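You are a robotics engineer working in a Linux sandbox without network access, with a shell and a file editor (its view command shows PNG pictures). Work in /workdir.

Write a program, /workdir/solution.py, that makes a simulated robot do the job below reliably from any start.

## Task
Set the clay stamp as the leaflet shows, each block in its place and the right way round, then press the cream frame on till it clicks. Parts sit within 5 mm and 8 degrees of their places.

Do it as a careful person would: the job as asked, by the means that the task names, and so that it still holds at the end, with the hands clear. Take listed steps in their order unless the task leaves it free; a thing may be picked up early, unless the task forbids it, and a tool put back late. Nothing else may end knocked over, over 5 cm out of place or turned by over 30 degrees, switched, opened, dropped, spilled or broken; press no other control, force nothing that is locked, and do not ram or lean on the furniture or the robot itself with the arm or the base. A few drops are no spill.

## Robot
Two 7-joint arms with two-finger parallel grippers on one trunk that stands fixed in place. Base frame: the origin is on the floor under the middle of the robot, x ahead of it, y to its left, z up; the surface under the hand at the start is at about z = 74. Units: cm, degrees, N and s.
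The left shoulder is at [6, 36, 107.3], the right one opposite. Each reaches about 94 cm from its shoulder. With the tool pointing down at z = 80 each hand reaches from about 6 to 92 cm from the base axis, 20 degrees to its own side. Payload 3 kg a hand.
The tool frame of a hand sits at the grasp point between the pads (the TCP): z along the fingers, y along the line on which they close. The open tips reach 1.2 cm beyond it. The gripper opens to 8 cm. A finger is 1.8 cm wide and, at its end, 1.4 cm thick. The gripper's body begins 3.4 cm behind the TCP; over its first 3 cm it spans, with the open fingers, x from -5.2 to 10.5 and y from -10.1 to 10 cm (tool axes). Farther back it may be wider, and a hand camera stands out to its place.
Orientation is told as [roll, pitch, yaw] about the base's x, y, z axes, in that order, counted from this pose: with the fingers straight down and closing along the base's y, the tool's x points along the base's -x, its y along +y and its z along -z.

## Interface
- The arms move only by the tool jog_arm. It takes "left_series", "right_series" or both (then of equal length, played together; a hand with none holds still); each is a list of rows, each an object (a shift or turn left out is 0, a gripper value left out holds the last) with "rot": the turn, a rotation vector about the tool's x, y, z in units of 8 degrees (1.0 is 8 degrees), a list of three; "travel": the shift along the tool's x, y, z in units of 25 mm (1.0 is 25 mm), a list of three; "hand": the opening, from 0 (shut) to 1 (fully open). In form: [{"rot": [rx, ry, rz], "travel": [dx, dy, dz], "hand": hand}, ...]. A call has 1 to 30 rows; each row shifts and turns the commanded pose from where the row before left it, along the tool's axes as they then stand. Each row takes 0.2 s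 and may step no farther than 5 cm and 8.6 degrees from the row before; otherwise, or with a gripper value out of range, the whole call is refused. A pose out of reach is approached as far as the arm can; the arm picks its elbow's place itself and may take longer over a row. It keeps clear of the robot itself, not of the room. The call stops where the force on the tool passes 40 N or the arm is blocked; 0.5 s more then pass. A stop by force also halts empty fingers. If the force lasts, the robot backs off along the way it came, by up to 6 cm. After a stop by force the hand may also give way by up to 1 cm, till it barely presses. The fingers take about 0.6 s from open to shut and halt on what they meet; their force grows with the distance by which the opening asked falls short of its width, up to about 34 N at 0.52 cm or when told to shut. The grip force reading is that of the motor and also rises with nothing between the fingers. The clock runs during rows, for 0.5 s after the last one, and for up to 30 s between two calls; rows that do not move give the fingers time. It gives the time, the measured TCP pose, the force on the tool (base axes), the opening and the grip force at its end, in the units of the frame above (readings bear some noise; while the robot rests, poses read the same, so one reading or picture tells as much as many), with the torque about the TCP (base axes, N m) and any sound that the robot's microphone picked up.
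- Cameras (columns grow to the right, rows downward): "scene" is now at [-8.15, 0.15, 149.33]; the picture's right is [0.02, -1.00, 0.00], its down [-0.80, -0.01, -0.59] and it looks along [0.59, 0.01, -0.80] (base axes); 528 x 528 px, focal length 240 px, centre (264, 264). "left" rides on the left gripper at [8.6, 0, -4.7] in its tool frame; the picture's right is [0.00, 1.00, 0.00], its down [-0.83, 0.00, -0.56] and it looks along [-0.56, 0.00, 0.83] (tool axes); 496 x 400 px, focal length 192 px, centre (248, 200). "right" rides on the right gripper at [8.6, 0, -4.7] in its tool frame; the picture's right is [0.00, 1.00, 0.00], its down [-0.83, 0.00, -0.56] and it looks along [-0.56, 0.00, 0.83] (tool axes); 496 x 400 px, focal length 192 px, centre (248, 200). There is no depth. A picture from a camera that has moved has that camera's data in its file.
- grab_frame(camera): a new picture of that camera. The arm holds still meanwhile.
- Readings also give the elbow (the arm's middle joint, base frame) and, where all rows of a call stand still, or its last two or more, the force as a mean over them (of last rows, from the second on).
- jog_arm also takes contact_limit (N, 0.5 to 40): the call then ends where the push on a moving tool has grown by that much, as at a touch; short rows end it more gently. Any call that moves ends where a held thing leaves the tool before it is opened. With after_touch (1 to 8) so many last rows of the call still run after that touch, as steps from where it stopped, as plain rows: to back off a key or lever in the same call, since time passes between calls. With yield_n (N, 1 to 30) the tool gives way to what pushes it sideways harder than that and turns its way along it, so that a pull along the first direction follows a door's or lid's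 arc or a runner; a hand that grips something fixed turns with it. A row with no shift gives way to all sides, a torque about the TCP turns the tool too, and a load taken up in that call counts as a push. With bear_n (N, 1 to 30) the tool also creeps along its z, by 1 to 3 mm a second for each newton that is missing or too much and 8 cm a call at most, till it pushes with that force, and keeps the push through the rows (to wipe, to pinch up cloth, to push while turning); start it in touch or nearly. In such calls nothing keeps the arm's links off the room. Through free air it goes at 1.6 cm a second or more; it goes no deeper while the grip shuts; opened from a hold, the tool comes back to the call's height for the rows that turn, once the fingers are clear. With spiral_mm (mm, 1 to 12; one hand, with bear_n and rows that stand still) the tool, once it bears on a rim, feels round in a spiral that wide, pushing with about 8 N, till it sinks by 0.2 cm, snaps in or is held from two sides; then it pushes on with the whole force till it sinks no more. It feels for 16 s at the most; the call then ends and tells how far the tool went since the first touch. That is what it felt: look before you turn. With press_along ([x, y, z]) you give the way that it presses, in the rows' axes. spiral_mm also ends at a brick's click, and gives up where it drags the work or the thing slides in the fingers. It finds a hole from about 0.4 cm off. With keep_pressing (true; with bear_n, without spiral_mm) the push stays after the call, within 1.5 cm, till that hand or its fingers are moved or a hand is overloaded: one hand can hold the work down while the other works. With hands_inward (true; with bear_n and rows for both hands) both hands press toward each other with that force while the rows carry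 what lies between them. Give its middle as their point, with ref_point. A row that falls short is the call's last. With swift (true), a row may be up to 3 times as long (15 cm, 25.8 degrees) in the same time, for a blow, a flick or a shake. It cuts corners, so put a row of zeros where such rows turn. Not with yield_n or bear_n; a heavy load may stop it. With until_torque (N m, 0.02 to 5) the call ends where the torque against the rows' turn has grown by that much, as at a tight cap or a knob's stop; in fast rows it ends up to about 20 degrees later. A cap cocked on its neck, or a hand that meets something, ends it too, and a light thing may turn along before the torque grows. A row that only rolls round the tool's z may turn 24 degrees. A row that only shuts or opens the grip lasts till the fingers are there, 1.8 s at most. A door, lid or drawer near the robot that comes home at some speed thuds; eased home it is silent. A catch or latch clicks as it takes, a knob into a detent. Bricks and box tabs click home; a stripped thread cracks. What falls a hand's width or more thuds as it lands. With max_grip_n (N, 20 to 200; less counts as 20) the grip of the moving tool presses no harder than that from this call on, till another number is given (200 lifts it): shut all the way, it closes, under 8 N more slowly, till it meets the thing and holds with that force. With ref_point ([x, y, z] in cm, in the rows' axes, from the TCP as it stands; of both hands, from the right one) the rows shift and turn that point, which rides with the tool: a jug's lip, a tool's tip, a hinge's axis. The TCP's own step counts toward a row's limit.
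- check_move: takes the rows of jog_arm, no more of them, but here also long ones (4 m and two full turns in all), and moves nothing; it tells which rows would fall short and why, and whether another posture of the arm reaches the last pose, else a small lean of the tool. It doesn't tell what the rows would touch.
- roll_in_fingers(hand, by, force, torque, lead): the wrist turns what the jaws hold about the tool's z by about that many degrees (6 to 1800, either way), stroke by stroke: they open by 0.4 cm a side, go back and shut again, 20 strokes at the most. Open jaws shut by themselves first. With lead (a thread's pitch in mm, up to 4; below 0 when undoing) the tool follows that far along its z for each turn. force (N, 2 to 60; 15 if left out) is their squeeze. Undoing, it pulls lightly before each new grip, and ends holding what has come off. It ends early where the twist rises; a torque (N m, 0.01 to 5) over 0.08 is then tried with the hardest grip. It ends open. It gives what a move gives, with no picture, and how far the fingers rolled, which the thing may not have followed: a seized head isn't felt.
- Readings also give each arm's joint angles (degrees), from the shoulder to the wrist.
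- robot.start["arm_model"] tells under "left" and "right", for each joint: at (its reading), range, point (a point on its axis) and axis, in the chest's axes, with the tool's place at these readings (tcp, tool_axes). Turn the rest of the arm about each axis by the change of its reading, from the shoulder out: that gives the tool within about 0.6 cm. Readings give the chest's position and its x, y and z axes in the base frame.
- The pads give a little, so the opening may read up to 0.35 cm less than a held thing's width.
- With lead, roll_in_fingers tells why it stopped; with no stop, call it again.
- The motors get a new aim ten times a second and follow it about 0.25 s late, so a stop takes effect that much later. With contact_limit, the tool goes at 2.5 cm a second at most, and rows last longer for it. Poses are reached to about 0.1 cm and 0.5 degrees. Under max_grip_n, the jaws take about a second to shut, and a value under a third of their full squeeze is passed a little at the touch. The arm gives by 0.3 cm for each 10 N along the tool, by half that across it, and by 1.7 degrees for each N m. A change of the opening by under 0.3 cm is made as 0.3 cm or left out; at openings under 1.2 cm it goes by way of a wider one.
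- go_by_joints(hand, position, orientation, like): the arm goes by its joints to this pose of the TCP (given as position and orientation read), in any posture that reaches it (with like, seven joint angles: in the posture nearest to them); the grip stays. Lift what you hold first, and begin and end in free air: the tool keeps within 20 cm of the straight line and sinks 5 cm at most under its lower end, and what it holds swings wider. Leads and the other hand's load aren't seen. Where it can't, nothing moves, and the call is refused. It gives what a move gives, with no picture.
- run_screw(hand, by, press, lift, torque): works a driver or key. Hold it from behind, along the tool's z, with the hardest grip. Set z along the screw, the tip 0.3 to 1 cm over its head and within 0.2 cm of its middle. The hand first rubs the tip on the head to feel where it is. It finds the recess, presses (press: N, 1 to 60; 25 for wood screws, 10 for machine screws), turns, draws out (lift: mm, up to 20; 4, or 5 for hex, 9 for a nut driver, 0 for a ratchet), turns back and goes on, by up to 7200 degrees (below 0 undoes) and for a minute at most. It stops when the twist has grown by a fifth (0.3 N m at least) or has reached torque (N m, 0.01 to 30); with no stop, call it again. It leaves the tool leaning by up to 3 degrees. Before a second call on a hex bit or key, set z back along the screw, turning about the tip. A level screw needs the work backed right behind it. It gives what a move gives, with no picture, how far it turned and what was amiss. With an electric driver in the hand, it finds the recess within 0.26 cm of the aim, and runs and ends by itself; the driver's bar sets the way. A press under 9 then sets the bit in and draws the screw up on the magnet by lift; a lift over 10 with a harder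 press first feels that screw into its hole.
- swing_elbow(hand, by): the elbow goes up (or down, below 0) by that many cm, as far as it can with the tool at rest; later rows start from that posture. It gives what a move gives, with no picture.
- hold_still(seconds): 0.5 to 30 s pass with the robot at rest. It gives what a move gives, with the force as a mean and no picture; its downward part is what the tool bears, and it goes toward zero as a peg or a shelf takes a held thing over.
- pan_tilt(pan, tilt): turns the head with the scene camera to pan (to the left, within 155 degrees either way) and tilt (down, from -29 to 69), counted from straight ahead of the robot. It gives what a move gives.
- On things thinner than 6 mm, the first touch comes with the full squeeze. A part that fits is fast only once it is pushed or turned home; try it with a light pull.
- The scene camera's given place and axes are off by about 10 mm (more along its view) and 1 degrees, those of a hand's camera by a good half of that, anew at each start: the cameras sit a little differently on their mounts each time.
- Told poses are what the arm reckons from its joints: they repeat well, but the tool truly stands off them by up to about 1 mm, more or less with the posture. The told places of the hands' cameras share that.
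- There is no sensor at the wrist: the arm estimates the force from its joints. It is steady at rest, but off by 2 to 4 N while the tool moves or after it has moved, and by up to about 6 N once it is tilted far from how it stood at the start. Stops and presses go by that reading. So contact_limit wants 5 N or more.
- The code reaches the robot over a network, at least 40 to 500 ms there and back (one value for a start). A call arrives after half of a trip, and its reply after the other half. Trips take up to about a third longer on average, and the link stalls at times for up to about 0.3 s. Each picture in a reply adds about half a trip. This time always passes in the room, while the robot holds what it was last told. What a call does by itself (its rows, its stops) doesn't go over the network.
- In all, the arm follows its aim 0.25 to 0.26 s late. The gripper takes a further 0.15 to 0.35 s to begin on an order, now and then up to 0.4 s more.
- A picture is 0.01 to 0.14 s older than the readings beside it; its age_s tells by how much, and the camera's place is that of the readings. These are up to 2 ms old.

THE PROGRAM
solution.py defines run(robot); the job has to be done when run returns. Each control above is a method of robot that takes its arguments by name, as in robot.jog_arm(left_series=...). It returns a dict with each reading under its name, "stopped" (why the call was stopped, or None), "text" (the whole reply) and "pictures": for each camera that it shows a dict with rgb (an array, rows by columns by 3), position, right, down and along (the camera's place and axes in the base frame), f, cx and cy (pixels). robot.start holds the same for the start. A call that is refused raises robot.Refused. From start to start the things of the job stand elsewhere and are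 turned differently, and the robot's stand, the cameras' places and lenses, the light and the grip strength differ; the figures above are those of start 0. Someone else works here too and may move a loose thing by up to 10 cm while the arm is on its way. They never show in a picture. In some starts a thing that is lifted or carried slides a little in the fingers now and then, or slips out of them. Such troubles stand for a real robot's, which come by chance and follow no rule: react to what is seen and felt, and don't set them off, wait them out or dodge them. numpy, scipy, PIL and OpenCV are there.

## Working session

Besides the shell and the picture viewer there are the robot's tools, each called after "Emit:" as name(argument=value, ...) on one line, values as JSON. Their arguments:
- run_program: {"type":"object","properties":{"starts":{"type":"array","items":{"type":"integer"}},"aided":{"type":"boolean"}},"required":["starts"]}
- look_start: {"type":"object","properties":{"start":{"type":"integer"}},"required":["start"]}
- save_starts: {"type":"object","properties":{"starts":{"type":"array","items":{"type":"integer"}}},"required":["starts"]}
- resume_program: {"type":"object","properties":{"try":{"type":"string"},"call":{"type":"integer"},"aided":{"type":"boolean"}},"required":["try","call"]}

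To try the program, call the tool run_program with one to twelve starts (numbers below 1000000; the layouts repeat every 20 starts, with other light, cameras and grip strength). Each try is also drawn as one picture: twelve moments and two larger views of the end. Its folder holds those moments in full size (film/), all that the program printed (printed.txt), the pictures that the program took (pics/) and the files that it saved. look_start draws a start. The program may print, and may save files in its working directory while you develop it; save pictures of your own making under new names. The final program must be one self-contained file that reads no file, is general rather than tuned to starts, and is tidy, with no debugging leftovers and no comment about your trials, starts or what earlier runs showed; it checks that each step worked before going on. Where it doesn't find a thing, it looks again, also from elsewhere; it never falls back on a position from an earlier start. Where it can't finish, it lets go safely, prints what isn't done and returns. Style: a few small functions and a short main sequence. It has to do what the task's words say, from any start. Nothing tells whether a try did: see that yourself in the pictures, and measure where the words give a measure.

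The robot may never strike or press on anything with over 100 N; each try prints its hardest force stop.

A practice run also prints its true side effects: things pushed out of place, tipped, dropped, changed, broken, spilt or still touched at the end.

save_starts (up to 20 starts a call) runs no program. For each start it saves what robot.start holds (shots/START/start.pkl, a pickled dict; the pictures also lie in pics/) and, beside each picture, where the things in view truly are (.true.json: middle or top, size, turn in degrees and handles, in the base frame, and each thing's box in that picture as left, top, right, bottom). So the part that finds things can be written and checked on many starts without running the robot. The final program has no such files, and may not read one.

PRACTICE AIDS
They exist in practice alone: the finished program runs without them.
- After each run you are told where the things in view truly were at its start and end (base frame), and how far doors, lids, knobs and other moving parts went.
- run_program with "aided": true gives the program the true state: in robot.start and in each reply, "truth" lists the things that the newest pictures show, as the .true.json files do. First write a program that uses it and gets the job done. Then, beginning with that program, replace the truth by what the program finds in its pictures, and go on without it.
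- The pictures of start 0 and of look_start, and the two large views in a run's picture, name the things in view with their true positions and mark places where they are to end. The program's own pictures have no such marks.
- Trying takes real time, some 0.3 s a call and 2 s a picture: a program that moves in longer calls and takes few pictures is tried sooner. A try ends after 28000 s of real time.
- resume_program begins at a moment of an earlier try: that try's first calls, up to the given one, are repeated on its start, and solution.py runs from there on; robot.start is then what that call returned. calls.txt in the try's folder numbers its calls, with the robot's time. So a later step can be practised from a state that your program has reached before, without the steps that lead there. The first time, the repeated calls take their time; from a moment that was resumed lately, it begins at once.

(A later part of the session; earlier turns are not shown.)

```bash
cd /workdir && sed -n 420,800p solution.py
```

```text
    """The best pose of a block with its middle near a spot, resting in one of these ways, and its likeness."""
    patch, tries = Patch(view, name, spot), []
    for rest, half in itertools.product(rests, (0, 180)):
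        starts = [patch.slide(shift(*spot[:2], TABLE, yaw=half + yaw) @ rest) for yaw in range(0, 180, 12)]
        tries.append(patch.refine(max(starts, key=lambda t: t[1])[0], (.15, .15, 0, 0, 0, 6)))
    return max(tries, key=lambda t: t[1])


def held_block(view, place):
    """How a block has slid and tipped in the fingers, from where its near face begins and ends; None if unseen."""
    eye = apply(inv(place), view.camera[:3, 3])
    face, heights = 0.885 * np.sign(eye[0]), np.arange(-2.6, 4, 0.02)
    strip = view.pixels(apply(place, grid([face], np.linspace(-.9, .9, 9), heights)))
    tone = sample(view.tone, strip).reshape(9, -1, 3).mean(0)
    step = tone[6:] - tone[:-6]
    low = max((h for h in heights[3 + find_peaks(norm(step, axis=1), 0.12)[0]] if h < 1), default=None)
    if low is None:
        return None
    darkening = (0.02 - step.mean(1)) * np.exp(-((heights[3:-3] - low - 2.8) / 0.35) ** 2)
    high, axes = heights[3 + np.argmax(darkening)], inv(place) @ view.tool

    def moved(x):
        return axes @ shift(x=x[0], z=x[1], pitch=x[2]) @ inv(axes)

    def misses(x):
        rays = apply(moved(x), [(face * .97, 0, .1), (face * .86, 0, 2.85)]) - eye
        return np.append((eye[2] + rays[:, 2] * (face - eye[0]) / rays[:, 0] - (low, high)) / 0.05, x / (.05, 1, 2))
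    return place @ moved(least_squares(misses, np.zeros(3)).x)


def read_sign(view, place, name, aside):
    """How well the sign of a block near this pose matches, and how far along x and y from the pose it lies.
    The E's sign is grey on yellow; the others are lighter than their blocks."""
    xs, ys = np.arange(-1.5, 1.51, .05), np.arange(-1.1 - aside, 1.11 + aside, .05)
    contrast = np.float32((-1, 0, 0.5) if name == "E" else (1, 1, 1))
    seen = sample(view.tone, view.pixels(apply(place, grid(xs, ys, [3.15]))).reshape(len(xs), -1, 2)) @ contrast
    drawing = np.zeros((33, 45), np.float32)
    for stroke in SIGNS[name]:
        dots = np.int32(np.round(stroke[:, 1::-1] / .05 + (22, 16)))
        cv2.fillConvexPoly(drawing, cv2.convexHull(dots), 1)
    around = np.float32(cv2.GaussianBlur(drawing, (0, 0), 3) > 0.04)
    matches = cv2.matchTemplate(seen, cv2.GaussianBlur(drawing, (0, 0), 2), cv2.TM_CCOEFF_NORMED, mask=around)
    _, match, _, (j, i) = cv2.minMaxLoc(np.nan_to_num(matches, posinf=0))
    return match, xs[i + 16], ys[j + 22]


# ---------------------------------------------------------------- the arms

DOWN = np.diag([-1.0, 1, -1, 1])
HAND = np.vstack([grid((-2.2, 2.2), np.linspace(-10.1, 10.1, 15), [-3.4]), grid((-5.2, 9), (-1.7, 0, 1.7), [-4.6]),
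                  box(.1, 1.6, -7, -6, x=10.5), box(3, 10.3, -10, -6)])
FINGER = np.vstack([grid((-.93, 0, .93), (0, .7, 1.4), (1.2, 0)), grid((-1, 0, 1), (1.6, 2.6), [-2])])


class Trouble(Exception):
    """A step did not work out."""


class Awkward(Trouble):
    """A thing can't be taken properly as it lies."""


def raised(T, by):
    return shift(z=by) @ T


def heading(T):
    return np.degrees(np.arctan2(-T[0, 1], T[1, 1]))


def outline(corners):
    """Points all over the middle plane of a box."""
    xs, ys = (np.linspace(a, b, int(b - a) + 2) for a, b in zip(corners[0, :2], corners[-1, :2]))
    return grid(xs, ys, [corners[-1, 2] / 2])


def wrap(angle):
    return (angle + 180) % 360 - 180


def apart(A, B):
    """The distance and the angle between two poses."""
    return norm(A[:3, 3] - B[:3, 3]), np.degrees(Rotation.from_matrix(A[:3, :3].T @ B[:3, :3]).magnitude())


def clearance(points, solids):
    """How far the points stay outside all these solids."""
    gaps = (np.maximum(corners.min(0) - local, local - corners.max(0)).max(1).min()
            for place, boxes in solids for local in [apply(inv(place), points)] for corners in boxes)
    return min(gaps, default=np.inf)


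class Arm:
    def __init__(self, robot, name, side):
        self.robot, self.name, self.side, self.reading = robot, name, side, robot.start
        self.shoulder = np.array([6, 36 * side, 107.3])
        self.home, self.other_home = (shift(40, 42 * s, 100) @ DOWN for s in (side, -side))
        self.aim, self.mounts, self.clicked = self.tool(), None, False
        self.load = self.grip = self.width = None

    def read(self, key):
        return self.reading[f"{self.name}_{key}"]

    def tool(self):
        return pose(self.read("position"), self.read("orientation")) @ DOWN

    def twist(self, T):
        """How far the last joint stands from the middle of its range."""
        x, y, _ = T[:3, 3] - self.shoulder
        return wrap(heading(T) - np.degrees(np.arctan2(y, x)) + 45 * self.side)

    def stretch(self, T):
        """How far the wrist stands from the shoulder."""
        wrist = apply(T, (0, 0, -20.7)) - self.shoulder
        along = wrist @ T[:3, 2]
        return np.hypot(along, np.sqrt(wrist @ wrist - along ** 2) - 8.8)

    def strain(self, T, utmost=False):
        """A cost for holding the tool at this pose; infinite if it is out of easy reach, or of the utmost one."""
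        stretch, twist = self.stretch(T), abs(self.twist(T))
        if stretch > (71.7 if utmost else 70.3) or twist > 157 or norm((T - self.other_home)[:2, 3]) < 22:
            return np.inf
        return max(stretch - 64, 0) / 4 + max(stretch - 70.3, 0) * 8 + max(twist - 120, 0) / 40

    def way(self, goals, step=4.5):
        """Poses from the present aim through the goals, turning the way round that the wrist allows."""
        poses = [self.aim]
        for goal in goals:
            start = poses[-1]
            turn = self.twist(goal) - self.twist(start)
            turn += wrap(heading(goal) - heading(start) - turn)
            rest = Rotation.from_matrix((shift(yaw=turn) @ start)[:3, :3].T @ goal[:3, :3]).as_rotvec()
            count = int(max(apart(start, goal)[0] / step, (abs(turn) + np.degrees(norm(rest))) / 8)) + 1
            for t in np.arange(1, count + 1) / count:
                T = shift(yaw=turn * t) @ start
                T[:3, :3] = T[:3, :3] @ Rotation.from_rotvec(rest * t).as_matrix()
                T[:3, 3] = start[:3, 3] + t * (goal[:3, 3] - start[:3, 3])
                poses.append(T)
        return poses

    def jog(self, rows, **how):
        self.reading = self.robot.jog_arm(**{f"{self.name}_series": rows}, **how)
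        self.clicked |= any(sound in str(self.reading.get("heard")) for sound in ("snap", "click"))
        return not self.reading["stopped"]

    def move(self, *goals, step=4.5, opening=None, **how):
        """Moves through the goals. Tells whether it got there; only a guarded move may end short."""
        poses = self.way(goals, step)
        rows = [{"travel": (d[:3, 3] / 2.5).tolist(),
                 "rot": (Rotation.from_matrix(d[:3, :3]).as_rotvec(degrees=True) / 8).tolist()}
                for d in (inv(a) @ b for a, b in zip(poses, poses[1:]))]
        if opening:
            rows[0]["hand"] = opening / 8
        arrived = all(self.jog(rows[i:i + 30], **how) for i in range(0, len(rows), 30))
        distance, angle = apart(self.tool(), poses[-1])
        arrived = arrived and distance < 1 and angle < 4
        self.aim = poses[-1] if arrived else self.tool()
        if not arrived and not how:
            raise (Trouble if self.load else Awkward)(self.reading["stopped"] or "the hand fell short of its aim")
        return arrived

    def straighten(self):
        """Goes home by the joints, to the posture with the elbow up and the wrist untwisted."""
        x, y, z, *turn = parts(self.home @ DOWN).tolist()
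        self.move(raised(self.aim, max(z - 5 - self.aim[2, 3], 0)), contact_limit=20)
        self.reading = self.robot.go_by_joints(hand=self.name, position=[x, y, z], orientation=turn,
                                               like=[-10 * self.side, -31, 0, 160, 0, 51, -10 * self.side])
        self.aim = self.tool()

    def fingers(self, opening):
        self.jog([{"hand": opening / 8}])
        return self.read("opening")

    def picture(self):
        return self.robot.grab_frame(camera=self.name)["pictures"][self.name]

    def look(self):
        view = View(self.picture(), self.mounts, self.read("opening"))
        self.aim = view.tool
        return view


# ---------------------------------------------------------------- what is known of the table

WORD = ["star", "O", "V", "I", "T", "A", "E", "R", "C", "star"]
ORDER = [9, 8, 7, 6, 5, 0, 1, 2, 3, 4]
DARK = {k for k, name in enumerate(WORD) if name in ("star", "E")}
SLOTS = [shift(x=np.sign(k - 4.5) * (8.18 - 1.78 * min(k, 9 - k)) if k != 4 else -.89, z=1.2) for k in range(10)]
SEAT = shift(z=2.1)
BLOCK_BOX, BED_BOX, FRAME_BOX = box(.89, 1.5, 0, 3.15), box(11.6, 3, 0, 2), box(11.6, 2.5, 0, 1.2)
UPRIGHT = [np.eye(4)]
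TIPPED = [shift(z=.89, pitch=90) @ shift(z=-1.5), shift(z=1.37, roll=98.5) @ shift(z=-1.5)]
ON_EDGE = [shift(z=.3, roll=roll, pitch=pitch) for roll, pitch in ((0, 15), (0, -15), (15, 0), (-15, 0))]
LOOKOUTS = [(42, 12, 101, 12), (50, 22, 103, 25), (66, 20, 102, 10), (58, 12, 98, -10)]


class Thing:
    """A loose part: its name, its pose and the box round it."""

    def __init__(self, name, place):
        self.name, self.place, self.box = name, place, FRAME_BOX if name == "frame" else BLOCK_BOX

    def middle(self):
        return apply(self.place, self.box.mean(0))


class Scene:
    def __init__(self, robot):
        self.arms = [Arm(robot, "left", 1), Arm(robot, "right", -1)]
        self.leaflet = self.bed = self.frame = self.rest = None
        self.blocks, self.filled, self.tried = [], set(), []
        self.dice = np.random.default_rng(0)

    def backdrop(self):
        return [(self.leaflet @ shift(roll=-25.1), [box(21, 4, 0, 29.3, y=4)])] if self.leaflet is not None else []

    def stamp(self):
        return [(self.bed, [BED_BOX]), *((self.bed @ SLOTS[k], [BLOCK_BOX]) for k in self.filled)]

    def solids(self, but):
        return self.backdrop() + self.stamp() + [(t.place, [t.box]) for t in (self.frame, *self.blocks) if t is not but]

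    def travel(self, arm, goal, opening=None):
        """Takes a hand to a pose in free air, within reach, round the leaflet and with the other hand away."""
        for other in self.arms:
            if other is not arm and goal is not arm.home and apart(other.aim, other.home)[0] > 2:
                self.park(other)
        if abs(arm.read("joint angles")[2]) > 35 and arm.load is None and goal is not arm.home:
            self.park(arm)
        bulk = HAND if arm.load is None else np.vstack([HAND, apply(inv(arm.grip), arm.load.box)])
        goals = [goal]
        if any(clearance(apply(T, bulk), self.backdrop()) < 0.2 or arm.stretch(T) > 72 for T in arm.way(goals, 2)):
            goals = [shift(x=min(58 - T[0, 3], 0)) @ T for T in (arm.aim, goal)] + goals
        arm.move(*goals, step=3 if arm.load else 4.5, opening=opening)

    def park(self, arm):
        with contextlib.suppress(Awkward):
            self.travel(arm, arm.home, 8)
        if abs(arm.read("joint angles")[2]) > 20 or apart(arm.aim, arm.home)[0] > 1:
            arm.straighten()

    def reach(self, poses, opening):
        """Takes a hand to whichever of these poses is easiest. Gives its arm."""
        cost, arm, T = min(((arm.strain(T) + lean(T) / 8 + apart(arm.aim, T)[0] / 100, arm, T)
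                            for arm in self.arms for T in poses if clearance(apply(T, HAND), self.backdrop()) > 0.5),
                           key=lambda t: t[0], default=[np.inf] * 3)
        if cost == np.inf:
            raise Trouble("no hand can reach there")
        self.travel(arm, T, opening)
        return arm

    def look_at_bed(self, back, reach):
        """Takes the bed's pose anew from a view across it, with the hand this far back from its middle."""
        view = self.reach([self.bed @ shift(z=10, yaw=turn) @ shift(x=0.15 * tilt - back, pitch=tilt) @ DOWN
                           for turn in (90, -90) for tilt in (0, -20)], 8).look()
        self.refit_bed(view, reach)
        return view

    def frame_on_bed(self):
        rim = apply(self.frame.place, outline(FRAME_BOX))
        return len(self.filled) == 10 and clearance(rim, [(self.bed, [box(11.6, 3, 0, 9)])]) < 0.5

    def frame_seated(self):
        return (abs(apply(inv(self.bed @ SEAT) @ self.frame.place, FRAME_BOX)) < (12.8, 3.5, 2)).all()

    def crowds(self, spot):
        """Whether a block with its middle here lies on or against the bed or the frame."""
        return clearance([spot], [(self.bed, [BED_BOX]), (self.frame.place, [FRAME_BOX])]) < 2

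    def mask(self, view):
        """Blanks out what could be mistaken for a block on the table."""
        view.cover(self.leaflet, SHEET)
        for place, (corners,) in self.stamp():
            view.cover(place, corners)

    def blots(self, view, name, level=0.5):
        """The solid patches of a block's colour in a close view, whatever it lies on, and their strengths."""
        view.cover(self.leaflet, SHEET)
        for k in self.filled & DARK:
            view.cover(self.bed @ SLOTS[k], BLOCK_BOX)
        return patches(view, name, level, 0.8)

    def clutter(self, view):
        """The spot where a sharp edge crosses the free part of the channel's floor, if any: something lies there."""
        free = [x for x in np.arange(-8.5, 8.5, .2) if all(abs(x - SLOTS[k][0, 3]) > 1.5 for k in self.filled)]
        floor = apply(self.bed, grid(free or [0], [0], [1.2]))
        edges = floor[1:][norm(np.diff(sample(view.tone, view.pixels(floor)), axis=0), axis=1) > 0.3]
        return [edges.mean(0)] if len(edges) else []

    def look_round(self, arm):
        """Views of the table from a few places, a little different each time; the first also calibrate the camera."""
        pictures, tools = [], []
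        for x, y, z, pitch in LOOKOUTS + self.dice.uniform(-2, 2, (len(LOOKOUTS), 4)):
            self.travel(arm, shift(x, y * arm.side, z, pitch=pitch) @ DOWN, 8)
            pictures.append(arm.picture())
            tools.append(arm.tool())
        if arm.mounts is None:
            mounts, share = calibrate(pictures, tools)
            if share < 0.5:
                raise Trouble(f"the {arm.name} camera does not show its fingers clearly")
            arm.mounts = mounts
        return [View(picture, arm.mounts, 8) for picture in pictures]

    def survey(self):
        """Looks over the whole table and finds everything afresh."""
        views = [view for arm in self.arms for view in self.look_round(arm)]
        self.leaflet = find_leaflet(views)
        for view in views:
            view.cover(self.leaflet, SHEET)
        bed, frame = find_long_parts(views)
        self.frame = Thing("frame", frame)
        self.rest = frame if self.rest is None else self.rest
        if not self.frame_on_bed():
            self.find_blocks(views, self.find_row(bed))

    def find_row(self, bed):
        """Reads the row where it was, if it is well begun and still there, else in the bed near this pose."""
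        with contextlib.suppress(Trouble):
            if len(self.filled) > 3:
                return self.read_row()
        self.bed = bed
        self.bed = stripe_side(self.look_at_bed(4, 3), self.bed)
        return self.read_row()

    def find_blocks(self, views, close_view):
        """Finds the blocks that are still to be set, in views of the table and a close one of the bed."""
        self.blocks, wanted = [], [WORD[k] for k in ORDER if k not in self.filled]
        for view in views:
            self.mask(view)
        for name in dict.fromkeys(wanted):
            votes = [(shift(*spot[:2], TABLE), strength - (0.55 if name == "star" else 0.3))
                     for spot, strength in self.blots(close_view, name) if clearance([spot], self.stamp()) < 2]
            votes += [(shift(*spot[:2], TABLE), 0.15) for spot in self.clutter(close_view)]
            for rests, reach, chance in ((UPRIGHT, 91.5, 0.3), (UPRIGHT + TIPPED, 100, 0.5)):
                sightings = [find_block(view, name, spot, rests)
                             for view in views for spot, _ in patches(view, name) if norm(spot[:2]) < reach]
                votes += [(place, likeness - chance) for place, likeness in sightings]
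                if len(elect(votes, 0.5)) >= wanted.count(name):
                    break
            self.blocks += [Thing(name, place) for place in elect(votes, 0.1, self.tried)[:wanted.count(name)]]

    def read_row(self):
        """Checks which places in the bed hold their block, the right way round and with no gap. Gives the view."""
        view, known, filled = self.look_at_bed(-5, 0.6), self.filled | {-1, 10}, set()
        for k, name in enumerate(WORD):
            match, x, _ = read_sign(view, self.bed @ SLOTS[k], name, 0.35)
            flipped, *_ = read_sign(view, self.bed @ SLOTS[k] @ shift(yaw=180), name, 0.35)
            least = max(0.6 if name == "star" else 0.5, flipped - 0.05)
            if (k in known or {k - 1, k + 1} <= known) and match > least and abs(x) < 0.48:
                filled.add(k)
        if len(self.filled - filled) > 3:
            raise Trouble("the row is not where it was")
        self.filled = filled
        return view

    def refit_bed(self, view, reach=0.6):
        """Takes the bed's pose anew: first across it, then along it within this reach."""
        bed, shape = self.bed, Shape(BED_LINES, BED.boxes + [apply(SLOTS[k], BLOCK_BOX) for k in self.filled])
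        for starts in (grid([0], np.arange(-.8, .9, .2)), grid(np.arange(-reach, reach + .1, .2), [0])):
            fits = [fit(shape, bed @ shift(*start), [view], FLAT_SLACK) for start in starts]
            bed, share = max(fits, key=lambda t: t[1])
        if share < 0.38:
            raise Trouble("the bed is not where it was")
        self.bed = bed

    def refit_row(self, view):
        """Takes the bed's pose anew from the signs of the full row, seen lengthwise through the frame's window."""
        signs = [(slot[0, 3], *read_sign(view, self.bed @ slot, name, 0.6))
                 for name, slot in zip(WORD, SLOTS) if name != "E"]
        along, _, dx, dy = np.reshape([sign for sign in signs if sign[1] > 0.6], (-1, 4)).T
        if len(along) < 4:
            raise Trouble("the row is not where it was")
        slope, across = siegelslopes(dy, along)
        nearest = np.argsort(abs(along - apply(inv(self.bed), view.camera[:3, 3])[0]))[:4]
        self.bed = self.bed @ shift(dx[nearest].mean(), across, yaw=np.degrees(slope))


def elect(votes, least, tried=()):
    """Merges weighted sightings that lie close together. Gives the poses with at least this support, the best first;
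    one that has been tried before counts for less."""
    found = []
```

```bash
cd /workdir && sed -n 800,1160p solution.py; cp solution.py tmp/final_047.py
```

```text
    found = []
    for place, _ in sorted(votes, key=lambda t: -t[1]):
        if all(apart(place, other)[0] > 3.5 for _, other in found):
            found.append((sum(max(weight, 0) for other, weight in votes if apart(place, other)[0] < 2), place))
    found.sort(key=lambda t: -t[0] / 2 ** sum(apart(t[1], other)[0] < 2.5 for other in tried))
    return [place for support, place in found if support > least]


# ---------------------------------------------------------------- choosing a grip

class Grip:
    """A way to hold a thing: the tool's pose on it, the width held, and whether it will do for the final move."""

    def __init__(self, at, yaw, pitch, width, final, cost=0, play=0.3):
        self.tool, self.final, self.cost = pose(at, (0, pitch, yaw)) @ DOWN, final, cost
        self.width, self.play, self.opening = width, play, width + 2 * play + (1.4 if width > 4 else 0.6)
        self.fingers = np.vstack([(FINGER + (0, gap / 2, 0)) * (1, side, 1)
                                  for gap in (self.opening, width) for side in (-1, 1)])


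def tips(pitch):
    """How far under the TCP the fingers reach when the tool leans."""
    return 1.2 * np.cos(np.radians(pitch)) + 0.93 * abs(np.sin(np.radians(pitch)))


def block_grips(ahead):
    """Grips on a block that is to be slid this way along its x, with the fingers behind its leading face;
    then steep ones, to right a fallen block and to fetch one from far off."""
    for yaw, pitch in itertools.product((0, 90, 180, 270), (0, 15, -15, 30, -30, 42, -42)):
        across_y = yaw % 180 == 0
        yield Grip((-ahead * across_y * (0.2 + 0.012 * abs(pitch)), 0, 1.1 + tips(pitch)), yaw, pitch,
                   2.4 if across_y else 1.78, across_y and abs(pitch) < 20)
    for yaw, pitch in itertools.product((0, 90, 180, 270), (48, -48)):
        yield Grip(apply(shift(z=1.9, pitch=pitch, yaw=yaw), (0, 0, 1)), yaw, pitch, 1.78 if yaw % 180 else 2.4, False)
    for yaw, back in itertools.product(range(0, 360, 15), (0.5, 0.9, 1.3)):
        yield Grip(apply(shift(yaw=yaw), (back, 0, 2.9)), yaw, 48, 2.5, False,
                   6 * back + abs(wrap(4 * yaw)) / 20, play=1)


def rough_grips():
    """Wide grips on a block that may lie any way up; the lower and the nearer to its middle, the better."""
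    offsets, heights = (0, .4, -.4, .8, -.8), (.35, 1.55, 2.4, 2.8, 4.75)
    for yaw, pitch, off, height in grid(range(0, 360, 45), (0, 25, -25), offsets, heights):
        yield Grip(apply(shift(yaw=yaw), (off, 0, height + tips(pitch))), yaw, pitch, 3, True,
                   2 * (height + abs(off)) + yaw % 90 / 20 + (yaw % 180 == 90) * 1.5, play=1.5)


def frame_grips():
    """Grips across the whole frame, to set it with, and on one rail or end bar, to move it with."""
    for yaw, along, pitch, height in itertools.product((0, 180), (1.5, 4, -2), (0, 12, -12, 25, -25), (0.15, 0.45)):
        for y, width in ((0, 5), (1.89, 1.22), (-1.89, 1.22)):
            yield Grip((along if yaw else -along, y, height + tips(pitch)), yaw, pitch, width, y == 0 and pitch > -20,
                       abs(along - 1.5) / 2 + 8 * height)
    for yaw, end, pitch in itertools.product((90, 270), (10.38, -10.38), (0, 12, -12)):
        yield Grip((end, 0, 0.15 + tips(pitch)), yaw, pitch, 2.45, False, 6)


def grip_cost(arm, grip, place, solids):
    """The cost of holding a thing so at this pose; infinite if the hand can't be there."""
    T = place @ grip.tool
    cost = arm.strain(T, not grip.final) + lean(T) / 8 + grip.cost
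    if cost < np.inf:
        hand, fingers = apply(T, HAND), apply(T, grip.fingers)
        room = min(clearance(hand, solids) - 0.4, hand[:, 2].min() - TABLE - 0.4, clearance(fingers, solids) + 0.05)
        cost = cost + 0.2 / (room + 0.1) if room > 0 and fingers[:, 2].min() > TABLE else np.inf
    return cost + apart(arm.aim, T)[0] / 200 + abs(arm.twist(T) - arm.twist(arm.aim)) / 600


def free_spots(scene, thing):
    """Poses on the bare table, within easy reach, at which a thing can be set down; the nearest first."""
    solids, rim = scene.solids(thing) + [(scene.rest, [box(10, 4, -1, 1)])], outline(thing.box)
    yaws = heading(thing.place) + np.arange(0, 360, 45)
    spots = [shift(x, y, TABLE, yaw=yaw) for x, y, yaw in grid(range(46, 72, 4), range(-40, 41, 4), yaws)]
    spots.sort(key=lambda T: np.dot(apart(T, thing.place), (1, 0.1)))
    return (T for T in spots if clearance(apply(T, rim), solids) > 3.5)


def plan(scene, thing, grips, goal):
    """The arm, the grip and the thing's pose for the next move, and where to: the goal or else a better spot."""
    solids, holds = scene.solids(thing), list(itertools.product(scene.arms, grips))
    halves = [shift(yaw=yaw) for yaw in ((0, 180) if thing.name in ("frame", "star", "O", "I") else (0,))]
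    picks = [(grip_cost(arm, grip, thing.place @ half, solids), arm, grip, half)
             for arm, grip in holds for half in halves]
    picks = sorted((pick for pick in picks if pick[0] < np.inf), key=lambda t: t[0])
    puts = {(arm, grip): grip_cost(arm, grip, goal, scene.backdrop()) for arm, grip in holds if grip.final}
    direct = [(cost + puts.get((arm, grip), np.inf), arm, grip, half) for cost, arm, grip, half in picks]
    cost, arm, grip, half = min(direct, key=lambda t: t[0], default=[np.inf] * 4)
    if cost < np.inf:
        return arm, grip, thing.place @ half, goal
    easiest = sorted((hold for hold in puts if puts[hold] < np.inf), key=puts.get)[:4]
    handy = (spot for spot in free_spots(scene, thing)
             if any(arm.strain(spot @ half @ grip.tool) < 0.6 for arm, grip in easiest for half in halves))
    spots = list(itertools.islice(handy, 150))
    tilts = UPRIGHT + (ON_EDGE if thing is not scene.frame else [])
    for tilt, (_, arm, grip, half), spot in itertools.product(tilts, picks, spots):
        if grip_cost(arm, grip, spot @ tilt @ half, solids) < np.inf:
            return arm, grip, thing.place @ half, spot @ tilt @ half
    raise Awkward(f"no hand can take the {thing.name}")


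# ---------------------------------------------------------------- handling the parts

HOVER = 6.2
ATTEMPTS = 15


def sight(scene, arm, thing):
    """Looks at a thing from above and takes its exact pose, even if it has been moved."""
    view = arm.look()
    if thing is scene.frame:
        thing.place, share = home_in(FRAME, thing.place, view, FRAME_SLACK, 1)
        if share < 0.45:
            raise Trouble("the frame is not where it was")
        return
    scene.mask(view)
    spots = [thing.middle(), *(spot for spot, _ in patches(view, thing.name) if 1 < norm(spot - thing.middle()) < 13)]
    sightings = [find_block(view, thing.name, spot, UPRIGHT) for spot in spots]
    if max(likeness for _, likeness in sightings) < 0.7:
        sightings += [find_block(view, thing.name, spot, TIPPED) for spot in spots]
    place, likeness = max(sightings, key=lambda t: t[1] - apart(t[0], thing.place)[0] / 60)
    if likeness < 0.32:
        raise Awkward(f"the {thing.name} block does not stand where it was")
    thing.place = place


def grasp(arm, thing, grip, place):
    """Comes down on a thing, shuts the fingers and lifts it."""
    T, up = place @ grip.tool, place[:3, 2] if place[2, 2] > 0.5 else np.eye(3)[2]
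    arm.move(pose((HOVER - 2) * up) @ T, opening=grip.opening)
    arm.move(T, step=0.5, contact_limit=9)
    if apart(arm.aim, T)[0] < 0.4 and abs(arm.fingers(0) + 0.1 - grip.width) < grip.play:
        arm.load, arm.grip, arm.width = thing, grip.tool, arm.read("opening")
    else:
        arm.fingers(grip.opening)
    arm.move(raised(T, HOVER), step=2)
    if arm.load is None:
        raise Awkward(f"the fingers missed the {thing.name}")


def take(scene, thing, grips, goal):
    """Picks a thing up. Gives the arm and the pose that the thing can be brought to."""
    seen_by = None
    for looks in range(6):
        arm, grip, place, to = plan(scene, thing, grips, goal)
        hover = raised(place @ grip.tool, HOVER)
        there = arm is seen_by and np.all(np.less(apart(arm.aim, hover), (2, 25)))
        if not there:
            scene.travel(arm, hover, grip.opening)
        if there or (arm is seen_by and looks > 2):
            grasp(arm, thing, grip, place)
            return arm, to
        sight(scene, arm, thing)
        seen_by = arm
    raise Awkward(f"no steady view of the {thing.name}")


def spot_from_above(scene, block):
    """Takes a block's spot anew, going by its colour from right above."""
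    over = [shift(*block.middle()[:2], TABLE + 12, yaw=yaw) @ shift(x=8) @ DOWN for yaw in range(0, 360, 45)]
    view = scene.reach(over, 8).look()
    near = [(spot, strength - distance / 10) for level in (0.5, 0.3)
            for spot, strength in scene.blots(view, block.name, level)
            for distance in [norm(spot - block.middle())] if distance < 4]
    if not near and not scene.crowds(block.middle()):
        raise Trouble(f"the {block.name} block is not where it was")
    spot, _ = max(near, key=lambda t: t[1], default=(block.middle(), 0))
    block.place = shift(*spot[:2], TABLE, yaw=heading(scene.bed if scene.crowds(spot) else block.place))


def take_roughly(scene, block):
    """Picks a block up however it lies. Gives the arm and a roomy spot to set it down at."""
    scene.tried.append(block.place)
    for _ in range(2):
        spot_from_above(scene, block)
    solids = scene.solids(block)
    cost, arm, grip = min(((grip_cost(arm, grip, block.place, solids) + scene.dice.random(), arm, grip)
                           for grip in rough_grips() for arm in scene.arms), key=lambda t: t[0])
    if cost == np.inf:
        raise Trouble(f"no hand can reach the {block.name}")
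    spots = scene.dice.choice(list(free_spots(scene, block)), 60)
    to = max(spots, key=lambda T: clearance([T[:3, 3]], solids) - grip_cost(arm, grip, T, solids))
    scene.travel(arm, raised(block.place @ grip.tool, HOVER), grip.opening)
    grasp(arm, block, grip, block.place)
    arm.grip = raised(grip.tool, 0.1 - apply(grip.tool, grip.fingers)[:, 2].min())
    return arm, to


def check_hold(arm):
    """Looks at what the hand holds and notes how it sits in the fingers."""
    if abs(arm.read("opening") - arm.width) > 0.3:
        raise Trouble(f"the {arm.load.name} left the fingers")
    view = arm.look()
    place = (held_frame if arm.load.name == "frame" else held_block)(view, view.tool @ inv(arm.grip))
    if place is None:
        raise Trouble(f"the {arm.load.name} has shifted in the fingers")
    arm.grip = inv(place) @ view.tool
    return view


def release(arm):
    arm.load = None
    arm.fingers(arm.width + 1)
    arm.move(raised(arm.aim, HOVER), step=2)


def set_down(scene, arm, spot):
    scene.travel(arm, raised(spot @ arm.grip, HOVER))
    arm.move(raised(spot @ arm.grip, 0.05), step=0.3, contact_limit=7)
    place = arm.aim @ inv(arm.grip)
    arm.load.place = shift(*place[:2, 3], TABLE, yaw=heading(place))
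    release(arm)


def fetch(scene, thing, grips, goal):
    """Gets a thing into a hand that can bring it to the goal, by way of a better spot if need be."""
    for _ in range(6):
        try:
            arm, to = take(scene, thing, grips, goal)
        except Awkward:
            if thing is scene.frame:
                raise
            arm, to = take_roughly(scene, thing)
        if to is goal:
            return arm
        set_down(scene, arm, to)
    raise Trouble(f"found no grip to place the {thing.name} with")


def line_up(scene, arm, seat):
    """Takes the bed's pose and the load's from one picture: from over the row for the frame, else from beside it."""
    T = seat @ arm.grip
    if arm.load is scene.frame:
        scene.travel(arm, raised(scene.bed @ T, 4.6))
        scene.refit_row(check_hold(arm))
    else:
        toward_camera, side = np.sign(T[0, 0]), np.sign(apply(inv(scene.bed), arm.shoulder)[1])
        scene.travel(arm, scene.bed @ shift(toward_camera * max(3 - toward_camera * T[0, 3], 0), 7 * side, 4.8) @ T)
        view = check_hold(arm)
        view.cover(view.tool @ inv(arm.grip), BLOCK_BOX)
        scene.refit_bed(view)


def lower_in(scene, arm, seat, short):
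    """Lowers the load till it is at most this much short of a pose on the bed, feeling about if it meets an edge."""
    for along in (0, 0.15, -0.15):
        line_up(scene, arm, seat)
        for aside in (0, 0.12, -0.12, 0.24, -0.24, 0.36, -0.36):
            goal = scene.bed @ shift(along, aside) @ seat @ arm.grip
            arm.move(raised(goal, short + 0.9 if aside else 4.8), step=3)
            arm.move(goal, step=0.3, contact_limit=8)
            height = arm.aim[2, 3] - goal[2, 3]
            if height < short:
                return
            if height > short + 0.6:
                break
        arm.move(raised(arm.aim, 4.8 - height), step=2)
    raise Trouble(f"the {arm.load.name} did not go in")


def set_block(scene, k):
    """Lowers a block into the channel a little short of its place, then slides it up to its neighbour."""
    outward = 1 if k > 4 else -1
    ahead = 0 if k - outward in scene.filled else outward
    block = next((block for block in scene.blocks if block.name == WORD[k]), None)
    if block is None:
        raise Trouble(f"the {WORD[k]} block was not found")
    entry = SLOTS[k] @ shift(x=-0.55 * ahead, z=0.15)
    arm = fetch(scene, block, list(block_grips(ahead)), scene.bed @ entry)
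    lower_in(scene, arm, entry, 0.3)
    for push in (5, 7, 9):
        short = -ahead * parts(inv(scene.bed @ SLOTS[k]) @ arm.aim @ inv(arm.grip))[0]
        if short > 0.25:
            arm.move(pose((short + 0.4) * ahead * scene.bed[:3, 0]) @ arm.aim, step=0.11, contact_limit=push)
    release(arm)
    scene.blocks.remove(block)
    scene.filled.add(k)


def set_row(scene):
    """Clears away blocks that lie on or against the bed, sets those that are missing and checks the row."""
    for block in scene.blocks:
        if scene.crowds(block.middle()):
            set_down(scene, *take_roughly(scene, block))
    for k in ORDER:
        if k not in scene.filled:
            set_block(scene, k)
    scene.read_row()
    if len(scene.filled) < 10:
        raise Trouble("the row is not right")


def press(arm):
    arm.move(raised(arm.aim, -3.2), step=0.11, contact_limit=32)


def set_frame(scene):
    """Lowers the frame over the blocks on to the pins and presses it down."""
    arm = fetch(scene, scene.frame, list(frame_grips()), scene.bed @ SEAT)
    lower_in(scene, arm, SEAT, 1.1)
    press(arm)
    release(arm)


def press_home(scene):
    """Presses on the frame's rails with the fingertips, at one place after another, until it has clicked."""
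    for along in (0, 5, -5, 0):
        if not any(arm.clicked for arm in scene.arms):
            over = [shift(along, z=10, pitch=pitch, yaw=yaw) @ DOWN for yaw in (0, 180) for pitch in (0, 12, -12)]
            arm = scene.reach([scene.bed @ T for T in over], 3.1)
            hover = inv(scene.bed) @ arm.aim
            scene.refit_row(arm.look())
            arm.move(scene.bed @ hover, scene.bed @ raised(hover, -4.3), step=1.5)
            press(arm)
            arm.move(scene.bed @ hover, step=2)
    if not any(arm.clicked for arm in scene.arms):
        raise Trouble("the frame has not clicked")


def let_go(scene):
    """Raises the hands and puts down what they hold."""
    for arm in scene.arms:
        if arm.aim[2, 3] < TABLE + 8:
            arm.move(raised(arm.aim, TABLE + 8.5 - arm.aim[2, 3]), step=2)
        if arm.load and arm.read("opening") > 0.5:
            solids = scene.solids(arm.load)
            set_down(scene, arm, min(free_spots(scene, arm.load), key=lambda T: arm.strain(T @ arm.grip) > 1
                                     or clearance(apply(T @ arm.grip, HAND), solids) < 0.5))
        arm.load = None


def set_stamp(scene):
    scene.survey()
    if not scene.frame_on_bed():
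        set_row(scene)
        set_frame(scene)
    elif not scene.frame_seated():
        take(scene, scene.frame, list(frame_grips()), scene.bed @ SEAT)
        raise Trouble("the frame lay askew on the bed")
    press_home(scene)


def run(robot):
    scene = Scene(robot)
    for _ in range(ATTEMPTS):
        try:
            let_go(scene)
            set_stamp(scene)
            break
        except Exception as trouble:
            print("Looking afresh:", trouble)
    else:
        missing = [f"the {WORD[k]} block in place {k + 1}" for k in ORDER if k not in scene.filled]
        print("Not done:", ", ".join([*missing, "the frame pressed on till it clicks"]))
    with contextlib.suppress(Trouble, robot.Refused):
        let_go(scene)
        for arm in scene.arms:
            scene.park(arm)
```

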